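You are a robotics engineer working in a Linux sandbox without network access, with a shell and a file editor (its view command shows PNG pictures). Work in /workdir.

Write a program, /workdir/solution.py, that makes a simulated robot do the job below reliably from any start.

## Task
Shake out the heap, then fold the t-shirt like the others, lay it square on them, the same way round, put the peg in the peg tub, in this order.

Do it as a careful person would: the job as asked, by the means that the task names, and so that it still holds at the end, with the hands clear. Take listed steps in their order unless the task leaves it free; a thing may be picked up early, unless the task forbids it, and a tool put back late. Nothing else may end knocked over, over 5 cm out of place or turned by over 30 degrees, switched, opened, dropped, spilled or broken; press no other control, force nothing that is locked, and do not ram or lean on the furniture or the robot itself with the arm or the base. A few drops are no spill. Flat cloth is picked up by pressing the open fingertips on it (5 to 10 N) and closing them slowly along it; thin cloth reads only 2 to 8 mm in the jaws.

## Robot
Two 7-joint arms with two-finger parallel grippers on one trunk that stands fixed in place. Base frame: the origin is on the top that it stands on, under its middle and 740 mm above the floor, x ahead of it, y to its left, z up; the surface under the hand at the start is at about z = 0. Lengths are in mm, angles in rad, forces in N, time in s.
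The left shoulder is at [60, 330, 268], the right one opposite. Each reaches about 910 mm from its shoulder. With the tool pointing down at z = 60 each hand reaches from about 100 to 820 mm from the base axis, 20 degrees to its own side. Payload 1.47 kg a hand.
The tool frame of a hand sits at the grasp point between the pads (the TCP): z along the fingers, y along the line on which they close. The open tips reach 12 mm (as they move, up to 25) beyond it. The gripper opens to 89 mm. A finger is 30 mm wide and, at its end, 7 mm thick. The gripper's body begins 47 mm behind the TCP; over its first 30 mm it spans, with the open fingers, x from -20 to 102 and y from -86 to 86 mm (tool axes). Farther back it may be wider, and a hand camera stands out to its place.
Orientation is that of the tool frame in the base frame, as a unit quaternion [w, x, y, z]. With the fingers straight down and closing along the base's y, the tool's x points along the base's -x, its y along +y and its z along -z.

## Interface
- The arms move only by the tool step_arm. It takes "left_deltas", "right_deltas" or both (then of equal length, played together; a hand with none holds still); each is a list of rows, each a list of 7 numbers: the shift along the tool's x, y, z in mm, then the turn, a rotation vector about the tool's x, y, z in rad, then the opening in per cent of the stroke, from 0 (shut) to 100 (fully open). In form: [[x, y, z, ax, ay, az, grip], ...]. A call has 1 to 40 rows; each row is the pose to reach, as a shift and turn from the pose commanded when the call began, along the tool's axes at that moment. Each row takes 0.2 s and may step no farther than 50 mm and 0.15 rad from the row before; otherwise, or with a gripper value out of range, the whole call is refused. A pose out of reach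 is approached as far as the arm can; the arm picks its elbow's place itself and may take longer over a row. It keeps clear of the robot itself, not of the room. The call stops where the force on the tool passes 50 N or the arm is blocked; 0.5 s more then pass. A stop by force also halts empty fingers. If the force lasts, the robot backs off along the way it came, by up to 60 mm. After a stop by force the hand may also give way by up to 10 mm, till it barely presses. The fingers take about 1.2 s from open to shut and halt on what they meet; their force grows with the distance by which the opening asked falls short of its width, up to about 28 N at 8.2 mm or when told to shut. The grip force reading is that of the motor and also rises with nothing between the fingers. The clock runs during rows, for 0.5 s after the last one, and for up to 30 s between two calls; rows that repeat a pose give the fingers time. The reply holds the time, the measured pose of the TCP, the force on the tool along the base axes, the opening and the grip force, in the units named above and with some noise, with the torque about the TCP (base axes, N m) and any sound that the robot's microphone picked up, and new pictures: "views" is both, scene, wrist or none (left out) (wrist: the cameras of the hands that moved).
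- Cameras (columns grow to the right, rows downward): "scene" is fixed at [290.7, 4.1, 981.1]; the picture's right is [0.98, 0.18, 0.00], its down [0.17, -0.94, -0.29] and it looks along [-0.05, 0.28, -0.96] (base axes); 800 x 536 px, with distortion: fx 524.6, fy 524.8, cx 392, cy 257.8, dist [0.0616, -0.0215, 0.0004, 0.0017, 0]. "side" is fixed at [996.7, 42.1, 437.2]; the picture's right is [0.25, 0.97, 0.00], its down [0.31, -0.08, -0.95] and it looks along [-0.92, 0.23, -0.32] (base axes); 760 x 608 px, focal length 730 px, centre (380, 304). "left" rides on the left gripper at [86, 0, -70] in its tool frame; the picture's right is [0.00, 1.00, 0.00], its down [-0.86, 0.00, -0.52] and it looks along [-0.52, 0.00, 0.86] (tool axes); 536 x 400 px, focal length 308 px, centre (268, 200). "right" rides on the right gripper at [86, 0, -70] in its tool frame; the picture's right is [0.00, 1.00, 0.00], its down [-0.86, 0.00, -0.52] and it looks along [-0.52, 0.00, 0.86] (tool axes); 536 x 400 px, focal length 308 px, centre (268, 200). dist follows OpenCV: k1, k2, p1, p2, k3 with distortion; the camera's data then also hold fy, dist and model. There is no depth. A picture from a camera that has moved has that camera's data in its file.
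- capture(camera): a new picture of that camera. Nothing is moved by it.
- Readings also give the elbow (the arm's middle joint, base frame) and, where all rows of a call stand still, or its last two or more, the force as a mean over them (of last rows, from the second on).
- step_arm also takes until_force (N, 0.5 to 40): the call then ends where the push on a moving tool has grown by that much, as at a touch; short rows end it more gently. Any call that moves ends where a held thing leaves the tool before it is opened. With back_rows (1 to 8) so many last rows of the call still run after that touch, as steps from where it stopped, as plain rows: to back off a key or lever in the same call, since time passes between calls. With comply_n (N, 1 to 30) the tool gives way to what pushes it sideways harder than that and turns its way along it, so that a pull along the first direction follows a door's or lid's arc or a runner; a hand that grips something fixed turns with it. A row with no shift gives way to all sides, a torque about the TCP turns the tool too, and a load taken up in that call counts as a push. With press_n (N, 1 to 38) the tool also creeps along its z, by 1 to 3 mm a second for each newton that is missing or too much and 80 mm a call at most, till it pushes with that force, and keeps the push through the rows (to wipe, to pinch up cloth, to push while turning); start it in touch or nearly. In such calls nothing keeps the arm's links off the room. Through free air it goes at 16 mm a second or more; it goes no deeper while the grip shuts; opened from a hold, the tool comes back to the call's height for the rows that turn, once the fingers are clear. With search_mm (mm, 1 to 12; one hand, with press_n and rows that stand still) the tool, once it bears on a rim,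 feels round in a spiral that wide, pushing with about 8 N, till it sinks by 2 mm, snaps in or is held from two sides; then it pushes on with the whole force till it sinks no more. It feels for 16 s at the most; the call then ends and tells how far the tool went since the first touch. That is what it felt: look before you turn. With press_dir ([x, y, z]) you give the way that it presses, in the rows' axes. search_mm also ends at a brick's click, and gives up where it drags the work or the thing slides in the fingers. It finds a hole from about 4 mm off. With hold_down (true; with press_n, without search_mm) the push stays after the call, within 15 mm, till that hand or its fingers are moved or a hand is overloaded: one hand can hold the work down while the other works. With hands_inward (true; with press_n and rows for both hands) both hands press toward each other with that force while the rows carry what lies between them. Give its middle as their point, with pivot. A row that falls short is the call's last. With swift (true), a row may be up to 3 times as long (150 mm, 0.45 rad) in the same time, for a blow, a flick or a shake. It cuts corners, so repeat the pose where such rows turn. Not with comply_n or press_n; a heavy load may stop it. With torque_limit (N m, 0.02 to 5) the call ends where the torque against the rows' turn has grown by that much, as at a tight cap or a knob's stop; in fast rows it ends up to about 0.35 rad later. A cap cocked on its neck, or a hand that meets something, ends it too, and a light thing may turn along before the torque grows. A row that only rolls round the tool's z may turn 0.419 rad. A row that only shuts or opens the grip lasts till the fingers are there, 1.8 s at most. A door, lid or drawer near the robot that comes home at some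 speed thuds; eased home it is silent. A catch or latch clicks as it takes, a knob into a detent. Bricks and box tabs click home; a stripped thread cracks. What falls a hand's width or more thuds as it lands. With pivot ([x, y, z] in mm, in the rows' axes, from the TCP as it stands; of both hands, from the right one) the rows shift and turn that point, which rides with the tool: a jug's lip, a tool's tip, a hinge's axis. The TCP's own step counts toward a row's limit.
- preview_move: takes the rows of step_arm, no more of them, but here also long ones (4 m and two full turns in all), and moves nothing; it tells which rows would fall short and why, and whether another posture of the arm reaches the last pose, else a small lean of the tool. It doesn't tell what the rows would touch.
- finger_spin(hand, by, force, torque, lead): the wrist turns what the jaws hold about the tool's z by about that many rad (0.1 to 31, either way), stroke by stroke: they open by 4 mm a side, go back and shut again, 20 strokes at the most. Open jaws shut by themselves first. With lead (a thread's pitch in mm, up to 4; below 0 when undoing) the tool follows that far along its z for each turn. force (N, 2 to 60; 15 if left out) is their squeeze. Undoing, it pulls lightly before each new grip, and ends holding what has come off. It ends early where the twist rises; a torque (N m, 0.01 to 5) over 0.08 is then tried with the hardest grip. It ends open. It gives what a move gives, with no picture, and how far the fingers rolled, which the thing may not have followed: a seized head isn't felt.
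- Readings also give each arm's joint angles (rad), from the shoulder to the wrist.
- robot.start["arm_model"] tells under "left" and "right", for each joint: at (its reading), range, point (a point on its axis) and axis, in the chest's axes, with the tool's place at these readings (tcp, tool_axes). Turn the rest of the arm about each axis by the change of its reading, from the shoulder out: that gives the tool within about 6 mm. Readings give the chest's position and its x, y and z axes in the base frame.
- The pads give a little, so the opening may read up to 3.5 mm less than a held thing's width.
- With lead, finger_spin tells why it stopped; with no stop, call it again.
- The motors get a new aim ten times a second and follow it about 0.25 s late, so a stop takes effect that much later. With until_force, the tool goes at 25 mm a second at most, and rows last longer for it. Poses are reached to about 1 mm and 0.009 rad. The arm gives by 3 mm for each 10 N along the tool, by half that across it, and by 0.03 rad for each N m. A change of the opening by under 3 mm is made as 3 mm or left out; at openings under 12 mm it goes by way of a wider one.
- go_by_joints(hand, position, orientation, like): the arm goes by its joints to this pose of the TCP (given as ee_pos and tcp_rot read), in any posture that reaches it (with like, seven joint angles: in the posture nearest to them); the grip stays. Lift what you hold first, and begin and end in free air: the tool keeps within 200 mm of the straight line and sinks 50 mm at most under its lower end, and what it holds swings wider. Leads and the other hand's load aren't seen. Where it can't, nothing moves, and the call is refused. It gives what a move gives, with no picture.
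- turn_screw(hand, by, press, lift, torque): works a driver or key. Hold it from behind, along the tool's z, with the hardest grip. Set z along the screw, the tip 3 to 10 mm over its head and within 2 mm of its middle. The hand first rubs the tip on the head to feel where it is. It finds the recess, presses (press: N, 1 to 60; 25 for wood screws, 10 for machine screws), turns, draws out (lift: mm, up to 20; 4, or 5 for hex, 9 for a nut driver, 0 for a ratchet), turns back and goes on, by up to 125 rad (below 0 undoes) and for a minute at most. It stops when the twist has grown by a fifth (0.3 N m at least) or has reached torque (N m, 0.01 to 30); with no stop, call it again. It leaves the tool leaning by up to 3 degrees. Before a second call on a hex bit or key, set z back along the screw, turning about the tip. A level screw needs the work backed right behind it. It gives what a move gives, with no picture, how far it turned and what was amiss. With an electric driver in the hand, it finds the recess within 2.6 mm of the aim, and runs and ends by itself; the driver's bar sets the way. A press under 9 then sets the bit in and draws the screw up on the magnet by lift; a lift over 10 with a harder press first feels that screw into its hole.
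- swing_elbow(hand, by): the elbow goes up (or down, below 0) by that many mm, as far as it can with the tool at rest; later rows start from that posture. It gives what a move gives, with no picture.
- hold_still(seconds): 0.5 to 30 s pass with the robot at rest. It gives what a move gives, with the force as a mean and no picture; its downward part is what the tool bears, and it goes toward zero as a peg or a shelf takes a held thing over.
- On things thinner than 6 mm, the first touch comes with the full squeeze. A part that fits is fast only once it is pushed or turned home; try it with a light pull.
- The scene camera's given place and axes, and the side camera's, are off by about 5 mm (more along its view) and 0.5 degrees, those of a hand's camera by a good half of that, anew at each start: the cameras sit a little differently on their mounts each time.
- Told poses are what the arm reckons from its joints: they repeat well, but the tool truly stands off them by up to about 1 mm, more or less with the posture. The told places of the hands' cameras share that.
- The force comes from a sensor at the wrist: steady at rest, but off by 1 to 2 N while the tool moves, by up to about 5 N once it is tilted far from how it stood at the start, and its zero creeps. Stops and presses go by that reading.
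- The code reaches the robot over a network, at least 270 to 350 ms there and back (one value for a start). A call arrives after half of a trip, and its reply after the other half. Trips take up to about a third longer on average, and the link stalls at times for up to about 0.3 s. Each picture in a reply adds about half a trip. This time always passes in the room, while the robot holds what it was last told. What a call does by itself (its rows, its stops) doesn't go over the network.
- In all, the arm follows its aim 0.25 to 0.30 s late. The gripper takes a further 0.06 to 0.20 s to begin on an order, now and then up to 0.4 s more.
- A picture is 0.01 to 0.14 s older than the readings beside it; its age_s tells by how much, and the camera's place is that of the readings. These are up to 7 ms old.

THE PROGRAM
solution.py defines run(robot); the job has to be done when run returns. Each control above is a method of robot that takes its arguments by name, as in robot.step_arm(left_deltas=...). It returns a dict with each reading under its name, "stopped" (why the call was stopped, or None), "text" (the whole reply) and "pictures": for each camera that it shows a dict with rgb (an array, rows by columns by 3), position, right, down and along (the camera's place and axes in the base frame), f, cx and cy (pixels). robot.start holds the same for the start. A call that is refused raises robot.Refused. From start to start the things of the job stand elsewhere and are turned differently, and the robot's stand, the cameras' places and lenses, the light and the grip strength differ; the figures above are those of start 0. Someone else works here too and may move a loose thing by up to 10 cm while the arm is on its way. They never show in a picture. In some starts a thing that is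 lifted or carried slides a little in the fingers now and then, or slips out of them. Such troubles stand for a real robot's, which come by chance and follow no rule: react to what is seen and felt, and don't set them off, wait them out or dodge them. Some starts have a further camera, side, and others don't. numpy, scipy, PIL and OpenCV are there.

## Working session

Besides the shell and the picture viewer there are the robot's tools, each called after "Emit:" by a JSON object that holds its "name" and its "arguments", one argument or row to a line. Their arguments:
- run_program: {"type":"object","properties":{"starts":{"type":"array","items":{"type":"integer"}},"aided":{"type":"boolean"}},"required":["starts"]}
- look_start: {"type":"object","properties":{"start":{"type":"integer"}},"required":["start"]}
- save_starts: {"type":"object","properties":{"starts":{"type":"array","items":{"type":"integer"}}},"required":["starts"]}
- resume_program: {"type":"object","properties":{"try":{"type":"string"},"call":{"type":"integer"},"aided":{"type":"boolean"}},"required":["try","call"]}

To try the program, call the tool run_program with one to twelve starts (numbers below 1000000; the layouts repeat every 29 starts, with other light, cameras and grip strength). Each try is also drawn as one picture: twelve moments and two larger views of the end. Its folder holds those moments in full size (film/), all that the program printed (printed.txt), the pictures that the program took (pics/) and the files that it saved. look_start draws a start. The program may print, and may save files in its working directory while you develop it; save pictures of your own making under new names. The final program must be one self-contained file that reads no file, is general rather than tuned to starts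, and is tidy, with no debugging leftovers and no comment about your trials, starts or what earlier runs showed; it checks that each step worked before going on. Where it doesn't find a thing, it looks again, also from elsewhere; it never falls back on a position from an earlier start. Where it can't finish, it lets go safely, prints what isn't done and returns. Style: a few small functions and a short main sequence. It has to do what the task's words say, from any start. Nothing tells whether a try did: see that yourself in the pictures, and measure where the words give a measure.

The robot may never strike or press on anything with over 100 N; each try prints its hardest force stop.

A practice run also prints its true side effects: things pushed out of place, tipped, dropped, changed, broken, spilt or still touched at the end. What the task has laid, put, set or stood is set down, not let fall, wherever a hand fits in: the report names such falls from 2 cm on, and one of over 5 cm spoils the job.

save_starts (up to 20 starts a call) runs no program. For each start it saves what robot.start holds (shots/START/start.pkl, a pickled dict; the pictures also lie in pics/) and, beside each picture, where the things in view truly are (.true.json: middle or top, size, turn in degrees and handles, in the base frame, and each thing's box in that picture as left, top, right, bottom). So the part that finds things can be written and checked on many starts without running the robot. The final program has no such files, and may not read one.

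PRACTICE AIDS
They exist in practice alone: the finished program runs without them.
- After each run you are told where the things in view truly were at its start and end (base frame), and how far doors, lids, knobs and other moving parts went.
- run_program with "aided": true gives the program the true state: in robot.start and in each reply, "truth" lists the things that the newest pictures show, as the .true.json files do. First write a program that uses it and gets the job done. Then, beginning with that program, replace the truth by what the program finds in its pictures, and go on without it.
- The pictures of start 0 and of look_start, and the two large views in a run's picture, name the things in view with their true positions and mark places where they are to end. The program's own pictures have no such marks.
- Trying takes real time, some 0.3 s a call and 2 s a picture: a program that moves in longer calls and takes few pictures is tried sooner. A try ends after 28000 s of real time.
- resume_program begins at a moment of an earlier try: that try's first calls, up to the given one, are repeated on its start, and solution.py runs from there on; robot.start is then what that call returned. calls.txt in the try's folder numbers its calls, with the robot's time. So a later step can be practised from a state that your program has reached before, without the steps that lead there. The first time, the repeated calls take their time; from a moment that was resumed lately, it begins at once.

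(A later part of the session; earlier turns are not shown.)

Emit:
{"name": "run_program", "arguments": {
  "starts": [5,9,10,12,13,14,17,18,20,24,27,28],
  "aided": true
}}

```text
start 5: the program ran to its end; ended at 504 s after 211 calls; force stops 4, the hardest at 50 N; side effects: tee stack was pushed out of place; picture: runs/025_start5/film.png
truly, at the start (base frame, mm): yellow t-shirt middle [278.0, 72.0, 32.0], its own corners (two of the hem, then the upper outer ends) [[333.0, 108.0, 2.0], [294.0, 93.0, 2.0], [199.0, 121.0, 4.0], [314.0, -20.0, 1.0]], the middle of its top edge [198.0, 27.0, 9.0], 25% lying open; peg middle [372.0, 420.0, 8.0], turned 90.0 degrees; peg tub top [218.0, 358.0, 4.0], turned 102.0 degrees; peg tub middle [218.0, 358.0, 25.0], turned 102.0 degrees
truly, at the end (base frame, mm): yellow t-shirt middle [236.0, -249.0, 53.0], its own corners (two of the hem, then the upper outer ends) [[160.0, -295.0, 51.0], [189.0, -178.0, 54.0], [199.0, -225.0, 63.0], [226.0, -284.0, 47.0]], the middle of its top edge [143.0, -249.0, 40.0], 32% lying open; peg middle [221.0, 357.0, 12.0], turned 100.0 degrees; peg tub top [221.0, 356.0, 4.0], turned 102.0 degrees; folded pink t-shirt middle [262.0, -303.0, 10.0], turned 114.0 degrees; peg tub middle [221.0, 356.0, 25.0], turned 102.0 degrees; folded teal t-shirt middle [236.0, -247.0, 30.0], turned 86.0 degrees
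again: stopped in row 6 (right hand): the force on the tool passed its limit at 50 N (the readings are from after the stop); the commanded pose is now the measured one
again: stopped in row 6 (right hand): the force on the tool passed its limit at 50 N (the readings are from after the stop); the commanded pose is now the measured one
again: stopped in row 6 (right hand): the force on the tool passed its limit at 50 N (the readings are from after the stop); the commanded pose is now the measured one
again: stopped in row 6 (right hand): the force on the tool passed its limit at 50 N (the readings are from after the stop); the commanded pose is now the measured one

start 9: the program ran to its end; ended at 405 s after 174 calls; force stops 0; side effects: none; picture: runs/025_start9/film.png
truly, at the start (base frame, mm): yellow t-shirt middle [342.0, 98.0, 32.0], its own corners (two of the hem, then the upper outer ends) [[287.0, 62.0, 2.0], [326.0, 77.0, 2.0], [421.0, 49.0, 4.0], [306.0, 190.0, 1.0]], the middle of its top edge [422.0, 143.0, 9.0], 25% lying open; peg middle [414.0, 471.0, 8.0], turned -10.0 degrees; peg tub top [286.0, 451.0, 4.0], turned 101.0 degrees; peg tub middle [286.0, 451.0, 25.0], turned 101.0 degrees; folded teal t-shirt middle [406.0, -173.0, 30.0], turned 59.0 degrees; folded pink t-shirt middle [399.0, -172.0, 10.0], turned 57.0 degrees
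truly, at the end (base frame, mm): yellow t-shirt middle [399.0, -177.0, 46.0], its own corners (two of the hem, then the upper outer ends) [[338.0, -230.0, 21.0], [400.0, -64.0, 41.0], [365.0, -144.0, 54.0], [316.0, -234.0, 11.0]], the middle of its top edge [330.0, -117.0, 26.0], 39% lying open; peg middle [285.0, 450.0, 12.0], turned 13.0 degrees; peg tub top [286.0, 451.0, 4.0], turned 101.0 degrees; peg tub middle [286.0, 451.0, 25.0], turned 101.0 degrees; folded teal t-shirt middle [406.0, -175.0, 30.0], turned 61.0 degrees; folded pink t-shirt middle [398.0, -173.0, 10.0], turned 58.0 degrees

start 10: the program ran to its end; ended at 426 s after 169 calls; force stops 0; side effects: none; picture: runs/025_start10/film.png
truly, at the start (base frame, mm): yellow t-shirt middle [278.0, 72.0, 32.0], its own corners (two of the hem, then the upper outer ends) [[333.0, 108.0, 2.0], [294.0, 93.0, 2.0], [199.0, 121.0, 4.0], [314.0, -20.0, 1.0]], the middle of its top edge [198.0, 27.0, 9.0], 25% lying open; peg middle [427.0, 417.0, 8.0], turned -151.0 degrees; peg tub top [211.0, 363.0, 4.0], turned 101.0 degrees; peg tub middle [211.0, 363.0, 25.0], turned 101.0 degrees
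truly, at the end (base frame, mm): yellow t-shirt middle [271.0, -296.0, 52.0], its own corners (two of the hem, then the upper outer ends) [[213.0, -389.0, 34.0], [202.0, -227.0, 49.0], [247.0, -285.0, 52.0], [251.0, -294.0, 48.0]], the middle of its top edge [177.0, -308.0, 35.0], 34% lying open; peg middle [218.0, 365.0, 12.0], turned -168.0 degrees; peg tub top [220.0, 365.0, 4.0], turned 101.0 degrees; folded teal t-shirt middle [273.0, -294.0, 30.0], turned 96.0 degrees; folded pink t-shirt middle [263.0, -302.0, 10.0], turned 94.0 degrees; peg tub middle [220.0, 365.0, 25.0], turned 101.0 degrees
truly, parts that move: mailer right front ear turns from 90 (shut) to 0 (open) degrees: -0 at the start, -0 to -0 on the way, -0 at the end; mailer front wall turns from 90 (shut) to 0 (open) degrees: 0 at the start, 0 to 0 on the way, 0 at the end; mailer right outer wall turns from 90 (shut) to 0 (open) degrees: -0 at the start, -0 to -0 on the way, -0 at the end; mailer right wall top turns from 90 (shut) to 0 (open) degrees: 0 at the start, 0 to 0 on the way, 0 at the end; mailer right inner wall turns from 90 (shut) to 0 (open) degrees: 0 at the start, 0 to 0 on the way, 0 at the end; mailer back wall turns from 90 (shut) to 0 (open) degrees: -0 at the start, -0 to -0 on the way, -0 at the end; mailer left outer wall turns from 90 (shut) to 0 (open) degrees: -0 at the start, -0 to -0 on the way, -0 at the end; mailer left wall top turns from 90 (shut) to 0 (open) degrees: 0 at the start, 0 to 0 on the way, 0 at the end

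start 12: the program ran to its end; ended at 525 s after 227 calls; force stops 0; side effects: none; picture: runs/025_start12/film.png
truly, at the start (base frame, mm): yellow t-shirt middle [428.0, 22.0, 32.0], its own corners (two of the hem, then the upper outer ends) [[483.0, 58.0, 2.0], [444.0, 43.0, 2.0], [349.0, 71.0, 4.0], [464.0, -70.0, 1.0]], the middle of its top edge [348.0, -23.0, 9.0], 25% lying open; peg middle [557.0, 339.0, 8.0], turned -150.0 degrees; peg tub top [431.0, 300.0, 4.0], turned 75.0 degrees; peg tub middle [431.0, 300.0, 25.0], turned 75.0 degrees; washing basket middle [197.0, 538.0, 38.0], turned -11.0 degrees
truly, at the end (base frame, mm): yellow t-shirt middle [503.0, -305.0, 57.0], its own corners (two of the hem, then the upper outer ends) [[472.0, -408.0, 40.0], [441.0, -274.0, 56.0], [490.0, -303.0, 46.0], [526.0, -343.0, 51.0]], the middle of its top edge [419.0, -345.0, 42.0], 27% lying open; peg middle [431.0, 302.0, 12.0], turned -103.0 degrees; peg tub top [431.0, 300.0, 4.0], turned 75.0 degrees; folded teal t-shirt middle [493.0, -302.0, 30.0], turned 113.0 degrees; peg tub middle [431.0, 300.0, 25.0], turned 75.0 degrees; folded pink t-shirt middle [486.0, -315.0, 10.0], turned 111.0 degrees; washing basket middle [197.0, 538.0, 38.0], turned -11.0 degrees
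again: the peg is no longer where it was

start 13: the program ran to its end; ended at 510 s after 217 calls; force stops 2, the hardest at 50 N; side effects: none; picture: runs/025_start13/film.png
truly, at the start (base frame, mm): yellow t-shirt middle [378.0, 72.0, 32.0], its own corners (two of the hem, then the upper outer ends) [[433.0, 108.0, 2.0], [394.0, 93.0, 2.0], [299.0, 121.0, 4.0], [414.0, -20.0, 1.0]], the middle of its top edge [298.0, 27.0, 9.0], 25% lying open; peg middle [437.0, 373.0, 8.0], turned 50.0 degrees; peg tub top [307.0, 354.0, 4.0], turned 96.0 degrees; peg tub middle [307.0, 354.0, 25.0], turned 96.0 degrees; folded teal t-shirt middle [429.0, -232.0, 30.0], turned 120.0 degrees; folded pink t-shirt middle [425.0, -241.0, 10.0], turned 118.0 degrees
truly, at the end (base frame, mm): yellow t-shirt middle [409.0, 89.0, 4.0], its own corners (two of the hem, then the upper outer ends) [[234.0, -43.0, 2.0], [230.0, 203.0, 2.0], [490.0, 288.0, 5.0], [473.0, -83.0, 14.0]], the middle of its top edge [566.0, 94.0, 2.0], 96% lying open; peg middle [437.0, 373.0, 8.0], turned 50.0 degrees; peg tub top [344.0, 355.0, 4.0], turned 98.0 degrees; peg tub middle [344.0, 355.0, 25.0], turned 98.0 degrees; folded teal t-shirt middle [429.0, -232.0, 30.0], turned 120.0 degrees; folded pink t-shirt middle [425.0, -241.0, 10.0], turned 118.0 degrees; washing basket middle [11.0, 561.0, 38.0], turned 12.0 degrees
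again: stopped in row 6 (left hand): the force on the tool passed its limit at 50 N (the readings are from after the stop); the commanded pose is now the measured one
again: stopped in row 6 (left hand): the force on the tool passed its limit at 50 N (the readings are from after the stop); the commanded pose is now the measured one
again: stopped in row 3 (left hand): the held thing left the tool; the commanded pose is now the measured one
CRASH  mask = shake_out(arms, table)
                 ~~~~~~~~~^^^^^^^^^^^^^
  File "solution.py", line 858, in g
    try: r = f(*a, **k)
             ~^^^^^^^^^
  File "solution.py", line 615, in shake_out
    raise Trouble("the shirt would not lie flat")
<run_path>.Trouble: the shirt would not lie flat

start 14: the program ran to its end; ended at 435 s after 188 calls; force stops 0; side effects: none; picture: runs/025_start14/film.png
truly, at the start (base frame, mm): yellow t-shirt middle [342.0, 98.0, 32.0], its own corners (two of the hem, then the upper outer ends) [[287.0, 62.0, 2.0], [326.0, 77.0, 2.0], [421.0, 48.0, 4.0], [306.0, 190.0, 1.0]], the middle of its top edge [422.0, 143.0, 9.0], 25% lying open; peg middle [412.0, 419.0, 8.0], turned -132.0 degrees; peg tub top [260.0, 503.0, 4.0], turned 74.0 degrees; peg tub middle [260.0, 503.0, 25.0], turned 74.0 degrees; folded teal t-shirt middle [325.0, -233.0, 30.0], turned 62.0 degrees; folded pink t-shirt middle [317.0, -232.0, 10.0], turned 59.0 degrees
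truly, at the end (base frame, mm): yellow t-shirt middle [315.0, -229.0, 52.0], its own corners (two of the hem, then the upper outer ends) [[218.0, -265.0, 39.0], [321.0, -133.0, 12.0], [274.0, -216.0, 60.0], [274.0, -221.0, 58.0]], the middle of its top edge [236.0, -183.0, 31.0], 34% lying open; peg middle [260.0, 506.0, 12.0], turned -105.0 degrees; peg tub top [260.0, 503.0, 4.0], turned 74.0 degrees; folded teal t-shirt middle [325.0, -234.0, 30.0], turned 63.0 degrees; folded pink t-shirt middle [316.0, -232.0, 10.0], turned 60.0 degrees; peg tub middle [260.0, 503.0, 25.0], turned 74.0 degrees
again: the peg is no longer where it was

start 17: the program ran to its end; ended at 489 s after 199 calls; force stops 0; side effects: none; picture: runs/025_start17/film.png
truly, at the start (base frame, mm): yellow t-shirt middle [278.0, 72.0, 32.0], its own corners (two of the hem, then the upper outer ends) [[333.0, 108.0, 2.0], [294.0, 93.0, 2.0], [199.0, 121.0, 4.0], [314.0, -20.0, 1.0]], the middle of its top edge [198.0, 27.0, 9.0], 25% lying open; peg middle [407.0, 406.0, 8.0], turned 19.0 degrees; peg tub top [290.0, 446.0, 4.0], turned -171.0 degrees; peg tub middle [290.0, 446.0, 25.0], turned -171.0 degrees; folded teal t-shirt middle [316.0, -228.0, 30.0], turned 115.0 degrees; folded pink t-shirt middle [310.0, -240.0, 10.0], turned 112.0 degrees
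truly, at the end (base frame, mm): yellow t-shirt middle [322.0, -220.0, 52.0], its own corners (two of the hem, then the upper outer ends) [[300.0, -308.0, 44.0], [260.0, -211.0, 51.0], [287.0, -237.0, 56.0], [309.0, -212.0, 46.0]], the middle of its top edge [226.0, -252.0, 40.0], 33% lying open; peg middle [291.0, 445.0, 12.0], turned 7.0 degrees; peg tub top [290.0, 446.0, 4.0], turned -171.0 degrees; peg tub middle [290.0, 446.0, 25.0], turned -171.0 degrees; folded teal t-shirt middle [316.0, -227.0, 30.0], turned 114.0 degrees; folded pink t-shirt middle [310.0, -240.0, 10.0], turned 112.0 degrees

start 18: the program ran to its end; ended at 602 s after 254 calls; force stops 0; side effects: none; picture: runs/025_start18/film.png
truly, at the start (base frame, mm): yellow t-shirt middle [392.0, 48.0, 32.0], its own corners (two of the hem, then the upper outer ends) [[337.0, 12.0, 2.0], [376.0, 27.0, 2.0], [471.0, -2.0, 4.0], [356.0, 140.0, 1.0]], the middle of its top edge [472.0, 93.0, 9.0], 25% lying open; peg middle [432.0, 394.0, 8.0], turned 59.0 degrees; peg tub top [295.0, 359.0, 4.0], turned 76.0 degrees; peg tub middle [295.0, 359.0, 25.0], turned 76.0 degrees; washing basket middle [56.0, 564.0, 38.0], turned 3.0 degrees
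truly, at the end (base frame, mm): yellow t-shirt middle [370.0, -281.0, 52.0], its own corners (two of the hem, then the upper outer ends) [[370.0, -393.0, 15.0], [292.0, -263.0, 56.0], [352.0, -234.0, 48.0], [405.0, -331.0, 45.0]], the middle of its top edge [286.0, -328.0, 40.0], 32% lying open; peg middle [296.0, 360.0, 12.0], turned 74.0 degrees; peg tub top [295.0, 359.0, 4.0], turned 76.0 degrees; folded teal t-shirt middle [360.0, -280.0, 30.0], turned 126.0 degrees; peg tub middle [295.0, 359.0, 25.0], turned 76.0 degrees; folded pink t-shirt middle [358.0, -287.0, 10.0], turned 124.0 degrees
again: the shirt slipped out of a hand
again: the peg is no longer where it was

start 20: the program ran to its end; ended at 410 s after 165 calls; force stops 0; side effects: none; picture: runs/025_start20/film.png
truly, at the start (base frame, mm): yellow t-shirt middle [378.0, 72.0, 32.0], its own corners (two of the hem, then the upper outer ends) [[433.0, 108.0, 2.0], [394.0, 93.0, 2.0], [299.0, 121.0, 4.0], [414.0, -20.0, 1.0]], the middle of its top edge [298.0, 27.0, 9.0], 25% lying open; peg middle [447.0, 396.0, 8.0], turned -128.0 degrees; peg tub top [328.0, 408.0, 4.0], turned 96.0 degrees; peg tub middle [328.0, 408.0, 25.0], turned 96.0 degrees; folded teal t-shirt middle [395.0, -274.0, 30.0], turned 103.0 degrees; washing basket middle [74.0, 544.0, 38.0], turned -18.0 degrees
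truly, at the end (base frame, mm): yellow t-shirt middle [403.0, -280.0, 50.0], its own corners (two of the hem, then the upper outer ends) [[338.0, -371.0, 23.0], [302.0, -213.0, 53.0], [406.0, -260.0, 46.0], [450.0, -324.0, 46.0]], the middle of its top edge [331.0, -334.0, 48.0], 35% lying open; peg middle [328.0, 409.0, 12.0], turned -85.0 degrees; peg tub top [328.0, 408.0, 4.0], turned 96.0 degrees; folded teal t-shirt middle [395.0, -275.0, 30.0], turned 104.0 degrees; peg tub middle [328.0, 408.0, 25.0], turned 96.0 degrees; folded pink t-shirt middle [387.0, -286.0, 10.0], turned 101.0 degrees

start 24: the program ran to its end; ended at 512 s after 212 calls; force stops 3, the hardest at 50 N; side effects: none; picture: runs/025_start24/film.png
truly, at the start (base frame, mm): yellow t-shirt middle [278.0, 72.0, 32.0], its own corners (two of the hem, then the upper outer ends) [[333.0, 108.0, 2.0], [294.0, 93.0, 2.0], [199.0, 121.0, 4.0], [314.0, -20.0, 1.0]], the middle of its top edge [198.0, 27.0, 9.0], 25% lying open; peg middle [403.0, 395.0, 8.0], turned -109.0 degrees; peg tub top [248.0, 384.0, 4.0], turned 73.0 degrees; peg tub middle [248.0, 384.0, 25.0], turned 73.0 degrees; folded teal t-shirt middle [323.0, -229.0, 30.0], turned 81.0 degrees
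truly, at the end (base frame, mm): yellow t-shirt middle [307.0, -253.0, 48.0], its own corners (two of the hem, then the upper outer ends) [[241.0, -332.0, 17.0], [282.0, -153.0, 22.0], [289.0, -267.0, 45.0], [232.0, -317.0, 20.0]], the middle of its top edge [220.0, -206.0, 30.0], 38% lying open; peg middle [248.0, 386.0, 12.0], turned -105.0 degrees; peg tub top [250.0, 385.0, 4.0], turned 73.0 degrees; folded teal t-shirt middle [315.0, -241.0, 30.0], turned 85.0 degrees; folded pink t-shirt middle [318.0, -263.0, 10.0], turned 85.0 degrees; peg tub middle [250.0, 385.0, 25.0], turned 73.0 degrees
again: stopped in row 6 (right hand): the force on the tool passed its limit at 50 N (the readings are from after the stop); the commanded pose is now the measured one
again: stopped in row 6 (right hand): the force on the tool passed its limit at 50 N (the readings are from after the stop); the commanded pose is now the measured one
again: stopped in row 6 (right hand): the force on the tool passed its limit at 50 N (the readings are from after the stop); the commanded pose is now the measured one

start 27: the program ran to its end; ended at 369 s after 158 calls; force stops 0; side effects: none; picture: runs/025_start27/film.png
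truly, at the start (base frame, mm): yellow t-shirt middle [378.0, 72.0, 32.0], its own corners (two of the hem, then the upper outer ends) [[433.0, 108.0, 2.0], [394.0, 93.0, 2.0], [299.0, 121.0, 4.0], [414.0, -20.0, 1.0]], the middle of its top edge [298.0, 27.0, 9.0], 25% lying open; peg middle [464.0, 369.0, 8.0], turned 29.0 degrees; peg tub top [327.0, 424.0, 4.0], turned 115.0 degrees; peg tub middle [327.0, 424.0, 25.0], turned 115.0 degrees
truly, at the end (base frame, mm): yellow t-shirt middle [429.0, -284.0, 53.0], its own corners (two of the hem, then the upper outer ends) [[378.0, -375.0, 29.0], [397.0, -208.0, 58.0], [426.0, -261.0, 45.0], [413.0, -332.0, 57.0]], the middle of its top edge [331.0, -282.0, 33.0], 33% lying open; peg middle [326.0, 422.0, 12.0], turned 25.0 degrees; peg tub top [327.0, 424.0, 4.0], turned 115.0 degrees; folded teal t-shirt middle [426.0, -282.0, 30.0], turned 96.0 degrees; peg tub middle [327.0, 424.0, 25.0], turned 115.0 degrees; folded pink t-shirt middle [416.0, -289.0, 10.0], turned 93.0 degrees

start 28: the program ran to its end; ended at 115 s after 58 calls; force stops 0; side effects: none; picture: runs/025_start28/film.png
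truly, at the start (base frame, mm): yellow t-shirt middle [328.0, 122.0, 32.0], its own corners (two of the hem, then the upper outer ends) [[383.0, 158.0, 2.0], [344.0, 143.0, 2.0], [249.0, 171.0, 4.0], [364.0, 30.0, 1.0]], the middle of its top edge [248.0, 77.0, 9.0], 25% lying open; peg middle [426.0, 432.0, 8.0], turned 92.0 degrees; peg tub top [258.0, 468.0, 4.0], turned 74.0 degrees; peg tub middle [258.0, 468.0, 25.0], turned 74.0 degrees; folded teal t-shirt middle [418.0, -164.0, 30.0], turned 102.0 degrees; folded pink t-shirt middle [409.0, -175.0, 10.0], turned 99.0 degrees
truly, at the end (base frame, mm): yellow t-shirt middle [329.0, 120.0, 22.0], its own corners (two of the hem, then the upper outer ends) [[390.0, 157.0, 2.0], [351.0, 144.0, 2.0], [262.0, 167.0, 5.0], [367.0, 23.0, 1.0]], the middle of its top edge [249.0, 76.0, 9.0], 26% lying open; peg middle [426.0, 432.0, 8.0], turned 92.0 degrees; peg tub top [258.0, 468.0, 4.0], turned 74.0 degrees; folded teal t-shirt middle [418.0, -164.0, 30.0], turned 102.0 degrees; folded pink t-shirt middle [409.0, -175.0, 10.0], turned 99.0 degrees
again: a corner was not caught
CRASH     try: r = f(*a, **k)
             ~^^^^^^^^^
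  File "solution.py", line 595, in shake_out
    sight, mask = table.find("shirt")
                  ~~~~~~~~~~^^^^^^^^^
  File "solution.py", line 470, in find
    raise Trouble(f"the {kind} was not found")
<run_path>.Trouble: the shirt was not found
```

```bash
cd /workdir && for s in 5 24 13 18 28; do echo "=== $s"; grep -v "^[0-9]* \(step\|go_b\|capture\)" runs/025_start$s/log.txt | grep -v "^ \|rectangle\|<< fold_in N" | cut -c1-110 | sed -n '2,/<< shake_out/p' | head -50; done 2>&1 | cut -c1-100 | grep -v "body_frame\|choose_tips (,"| head -150
```

```text
=== 5
>> shake_out (,)
== find_hem None
<< choose_tips ([343.2, 11.3],[212.7, 116.3])
>> spread (,,([343.2, 11.3],[212.7, 116.3]),[[5, 0], [5, 190], [-45, 170], [-50, 130], [-255, 135], 
== place_for F(488,16,-0)
<< spread [[488.0, 176.0], [488.0, -144.0]]
== find_hem [[247.8, 83.7], [291.1, -156.4]]
== front_is_up True
== is_flat False
>> spread (,,[[258.6, 80.6], [300.0, -149.8]],[[18, 0], [18, 126], [-165, 126], [-168, 165], [-232, 
== place_for F(480,56,-0)
!! spread stopped in row 6 (right hand): the force on the tool passed its limit at 50 N (the reading
>> let_go (,)
<< let_go None
== find_hem [[247.8, 83.8], [288.8, -149.6]]
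== front_is_up True
== is_flat False
>> spread (,,[[258.6, 80.6], [297.8, -142.9]],[[18, 0], [18, 126], [-165, 126], [-168, 165], [-232, 
== place_for F(480,56,-0)
!! spread stopped in row 6 (right hand): the force on the tool passed its limit at 50 N (the reading
>> let_go (,)
<< let_go None
== find_hem [[247.8, 83.0], [293.0, -156.8]]
== front_is_up True
== is_flat False
>> spread (,,[[258.6, 80.0], [301.9, -150.0]],[[18, 0], [18, 126], [-165, 126], [-168, 165], [-232, 
== place_for F(480,56,-0)
!! spread stopped in row 6 (right hand): the force on the tool passed its limit at 50 N (the reading
>> let_go (,)
<< let_go None
== find_hem [[248.0, 82.5], [298.9, -162.6]]
== front_is_up True
== is_flat False
>> spread (,,[[258.8, 79.6], [307.7, -155.7]],[[18, 0], [18, 126], [-165, 126], [-168, 165], [-232, 
== place_for F(480,56,-0)
!! spread stopped in row 6 (right hand): the force on the tool passed its limit at 50 N (the reading
>> let_go (,)
<< let_go None
== find_hem [[248.5, 83.1], [294.1, -156.4]]
== front_is_up True
== is_flat False
>> spread (,,[[259.2, 80.0], [303.0, -149.6]],[[18, 0], [18, 126], [-165, 126], [-168, 165], [-232, 
== place_for F(480,56,-0)
<< spread [[480.0, 179.4], [480.0, -67.4]]
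=== 24
>> shake_out (,)
== find_hem None
<< choose_tips ([343.2, 14.1],[213.8, 119.0])
>> spread (,,([343.2, 14.1],[213.8, 119.0]),[[5, 0], [5, 190], [-45, 170], [-50, 130], [-255, 135], 
== place_for F(496,40,-0)
<< spread [[496.0, 160.6], [496.0, -80.6]]
== find_hem [[503.6, -104.6], [520.1, 138.4]]
== front_is_up True
== is_flat False
>> spread (,,[[494.0, -98.9], [509.8, 134.1]],[[18, 0], [18, 126], [-165, 126], [-168, 165], [-232, 
== place_for F(192,24,189)
<< spread [[172.9, 150.3], [211.1, -102.3]]
== find_hem [[114.4, 109.8], [190.0, -113.9]]
>> slide (,F(219,54,0),F(350,27,0),60)
<< slide None
== find_hem [[241.9, 76.6], [323.7, -146.9]]
== front_is_up True
== is_flat False
>> spread (,,[[253.0, 75.4], [331.3, -138.8]],[[18, 0], [18, 126], [-165, 126], [-168, 165], [-232, 
== place_for F(480,88,-0)
!! spread stopped in row 6 (right hand): the force on the tool passed its limit at 50 N (the reading
>> let_go (,)
<< let_go None
== find_hem [[240.5, 81.0], [324.3, -143.9]]
== front_is_up True
== is_flat False
>> spread (,,[[251.6, 79.8], [331.9, -135.7]],[[18, 0], [18, 126], [-165, 126], [-168, 165], [-232, 
== place_for F(480,88,-0)
!! spread stopped in row 6 (right hand): the force on the tool passed its limit at 50 N (the reading
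>> let_go (,)
<< let_go None
== find_hem [[325.3, -145.4], [454.5, 49.8]]
== front_is_up True
== is_flat False
>> spread (,,[[319.7, -135.7], [443.4, 51.1]],[[18, 0], [18, 126], [-165, 126], [-168, 165], [-232, 
== place_for F(192,24,189)
!! spread stopped in row 6 (right hand): the force on the tool passed its limit at 50 N (the reading
>> let_go (,)
<< let_go None
== find_hem [[325.8, -145.3], [454.5, 49.5]]
== front_is_up True
== is_flat False
>> spread (,,[[320.2, -135.7], [443.4, 50.8]],[[18, 0], [18, 126], [-165, 126], [-168, 165], [-232, 
== place_for F(192,24,189)
=== 13
>> shake_out (,)
== find_hem None
<< choose_tips ([442.0, 7.2],[313.4, 112.5])
>> spread (,,([442.0, 7.2],[313.4, 112.5]),[[5, 0], [5, 190], [-45, 170], [-50, 130], [-255, 135], [
== place_for F(560,48,-0)
<< spread [[560.0, 171.9], [560.0, -75.9]]
== find_hem None
<< choose_tips ([555.4, -80.3],[496.1, 174.9])
>> spread (,,([555.4, -80.3],[496.1, 174.9]),[[5, 0], [5, 190], [-45, 170], [-50, 130], [-255, 135],
== place_for F(560,48,-0)
<< spread [[560.0, 196.3], [560.0, -100.3]]
== find_hem [[571.7, -116.3], [590.4, 133.8]]
== front_is_up True
== is_flat False
>> spread (,,[[562.1, -110.6], [580.1, 129.5]],[[18, 0], [18, 126], [-165, 126], [-168, 165], [-232,
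== place_for F(264,88,180)
<< spread [[264.0, 237.4], [264.0, -61.4]]
== find_hem None
<< choose_tips ([246.6, -38.8],[298.4, 283.8])
>> spread (,,([246.6, -38.8],[298.4, 283.8]),[[5, 0], [5, 190], [-45, 170], [-50, 130], [-255, 135],
== place_for F(560,48,-0)
!! spread stopped in row 6 (left hand): the force on the tool passed its limit at 50 N (the readings
>> let_go (,)
<< let_go None
== find_hem None
<< choose_tips ([248.9, -41.8],[301.3, 280.8])
>> spread (,,([248.9, -41.8],[301.3, 280.8]),[[5, 0], [5, 190], [-45, 170], [-50, 130], [-255, 135],
== place_for F(560,48,-0)
!! spread stopped in row 6 (left hand): the force on the tool passed its limit at 50 N (the readings
>> let_go (,)
<< let_go None
== find_hem None
<< choose_tips ([249.1, -40.5],[302.7, 279.6])
>> spread (,,([249.1, -40.5],[302.7, 279.6]),[[5, 0], [5, 190], [-45, 170], [-50, 130], [-255, 135],
== place_for F(560,48,-0)
!! spread stopped in row 3 (left hand): the held thing left the tool; the commanded pose is now the 
>> let_go (,)
== place_for F(560,48,-0)
<< let_go None
== find_hem None
<< choose_tips ([544.2, -86.9],[289.5, -37.6])
>> spread (,,([544.2, -86.9],[289.5, -37.6]),[[5, 0], [5, 190], [-45, 170], [-50, 130], [-255, 135],
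== place_for F(560,48,-0)
=== 18
>> shake_out (,)
== find_hem None
<< choose_tips ([457.0, 5.8],[327.2, 110.1])
>> spread (,,([457.0, 5.8],[327.2, 110.1]),[[5, 0], [5, 190], [-45, 170], [-50, 130], [-255, 135], [
== place_for F(512,0,-0)
<< spread [[512.0, 160.0], [512.0, -160.0]]
== find_hem [[315.5, 124.5], [317.9, -110.4]]
== front_is_up True
== is_flat False
>> spread (,,[[325.6, 119.6], [327.9, -105.3]],[[18, 0], [18, 126], [-165, 126], [-168, 165], [-232,
== place_for F(552,32,-0)
!! spread the shirt slipped out of a hand
>> let_go (,)
== place_for F(512,0,-0)
<< let_go None
```

```bash
cd /workdir && python3 dev/fin.py 025 5 9 10 12 14 17 18 20 24 27
```

```text
   5 lays 7              strip w[150 172 177 174 162] | u-84..89 v-89..89 a26.6 | u-81..95 v-90..89 a28.7 top 72
   9 lays 2 HEM_DEPTH:43 strip w[175 189 186 172 160] | u-88..90 v-99..97 a31.1 | u-78..103 v-96..122 a32.0 top 72
  10 lays 3 LAYING:[[-12 strip w[170 179 173 166 160] | u-83..84 v-88..86 a26.5 | u-78..99 v-93..95 a29.3 top 78
  12 lays 5 HEM_DEPTH:43 strip w[162 169 153 136 124] | u-82..88 v-84..83 a25.3 | u-85..91 v-76..91 a23.6 top 84
  14 lays 2              strip w[155 171 171 169 159] | u-84..87 v-93..94 a27.5 | u-275..106 v-385..145 a72.4 top 72
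  17 lays 4              strip w[148 163 171 166 157] | u-85..87 v-88..87 a26.1 | u-86..100 v-91..89 a29.2 top 72
  18 lays 6 HEM_DEPTH:43 strip w[172 177 170 160 147] | u-80..83 v-87..84 a25.9 | u-80..95 v-82..103 a27.6 top 76
  20 lays 2              strip w[173 195 184 172 158] | u-89..90 v-99..101 a33.1 | u-84..99 v-98..102 a31.0 top 68
  24 lays 6              strip w[158 175 123 101  67] | u-83..86 v-95..92 a22.2 | u-82..108 v-94..125 a33.0 top 79
  27 lays 2              strip w[165 180 174 161 155] | u-87..93 v-92..92 a28.8 | u-84..95 v-89..102 a29.0 top 74
```

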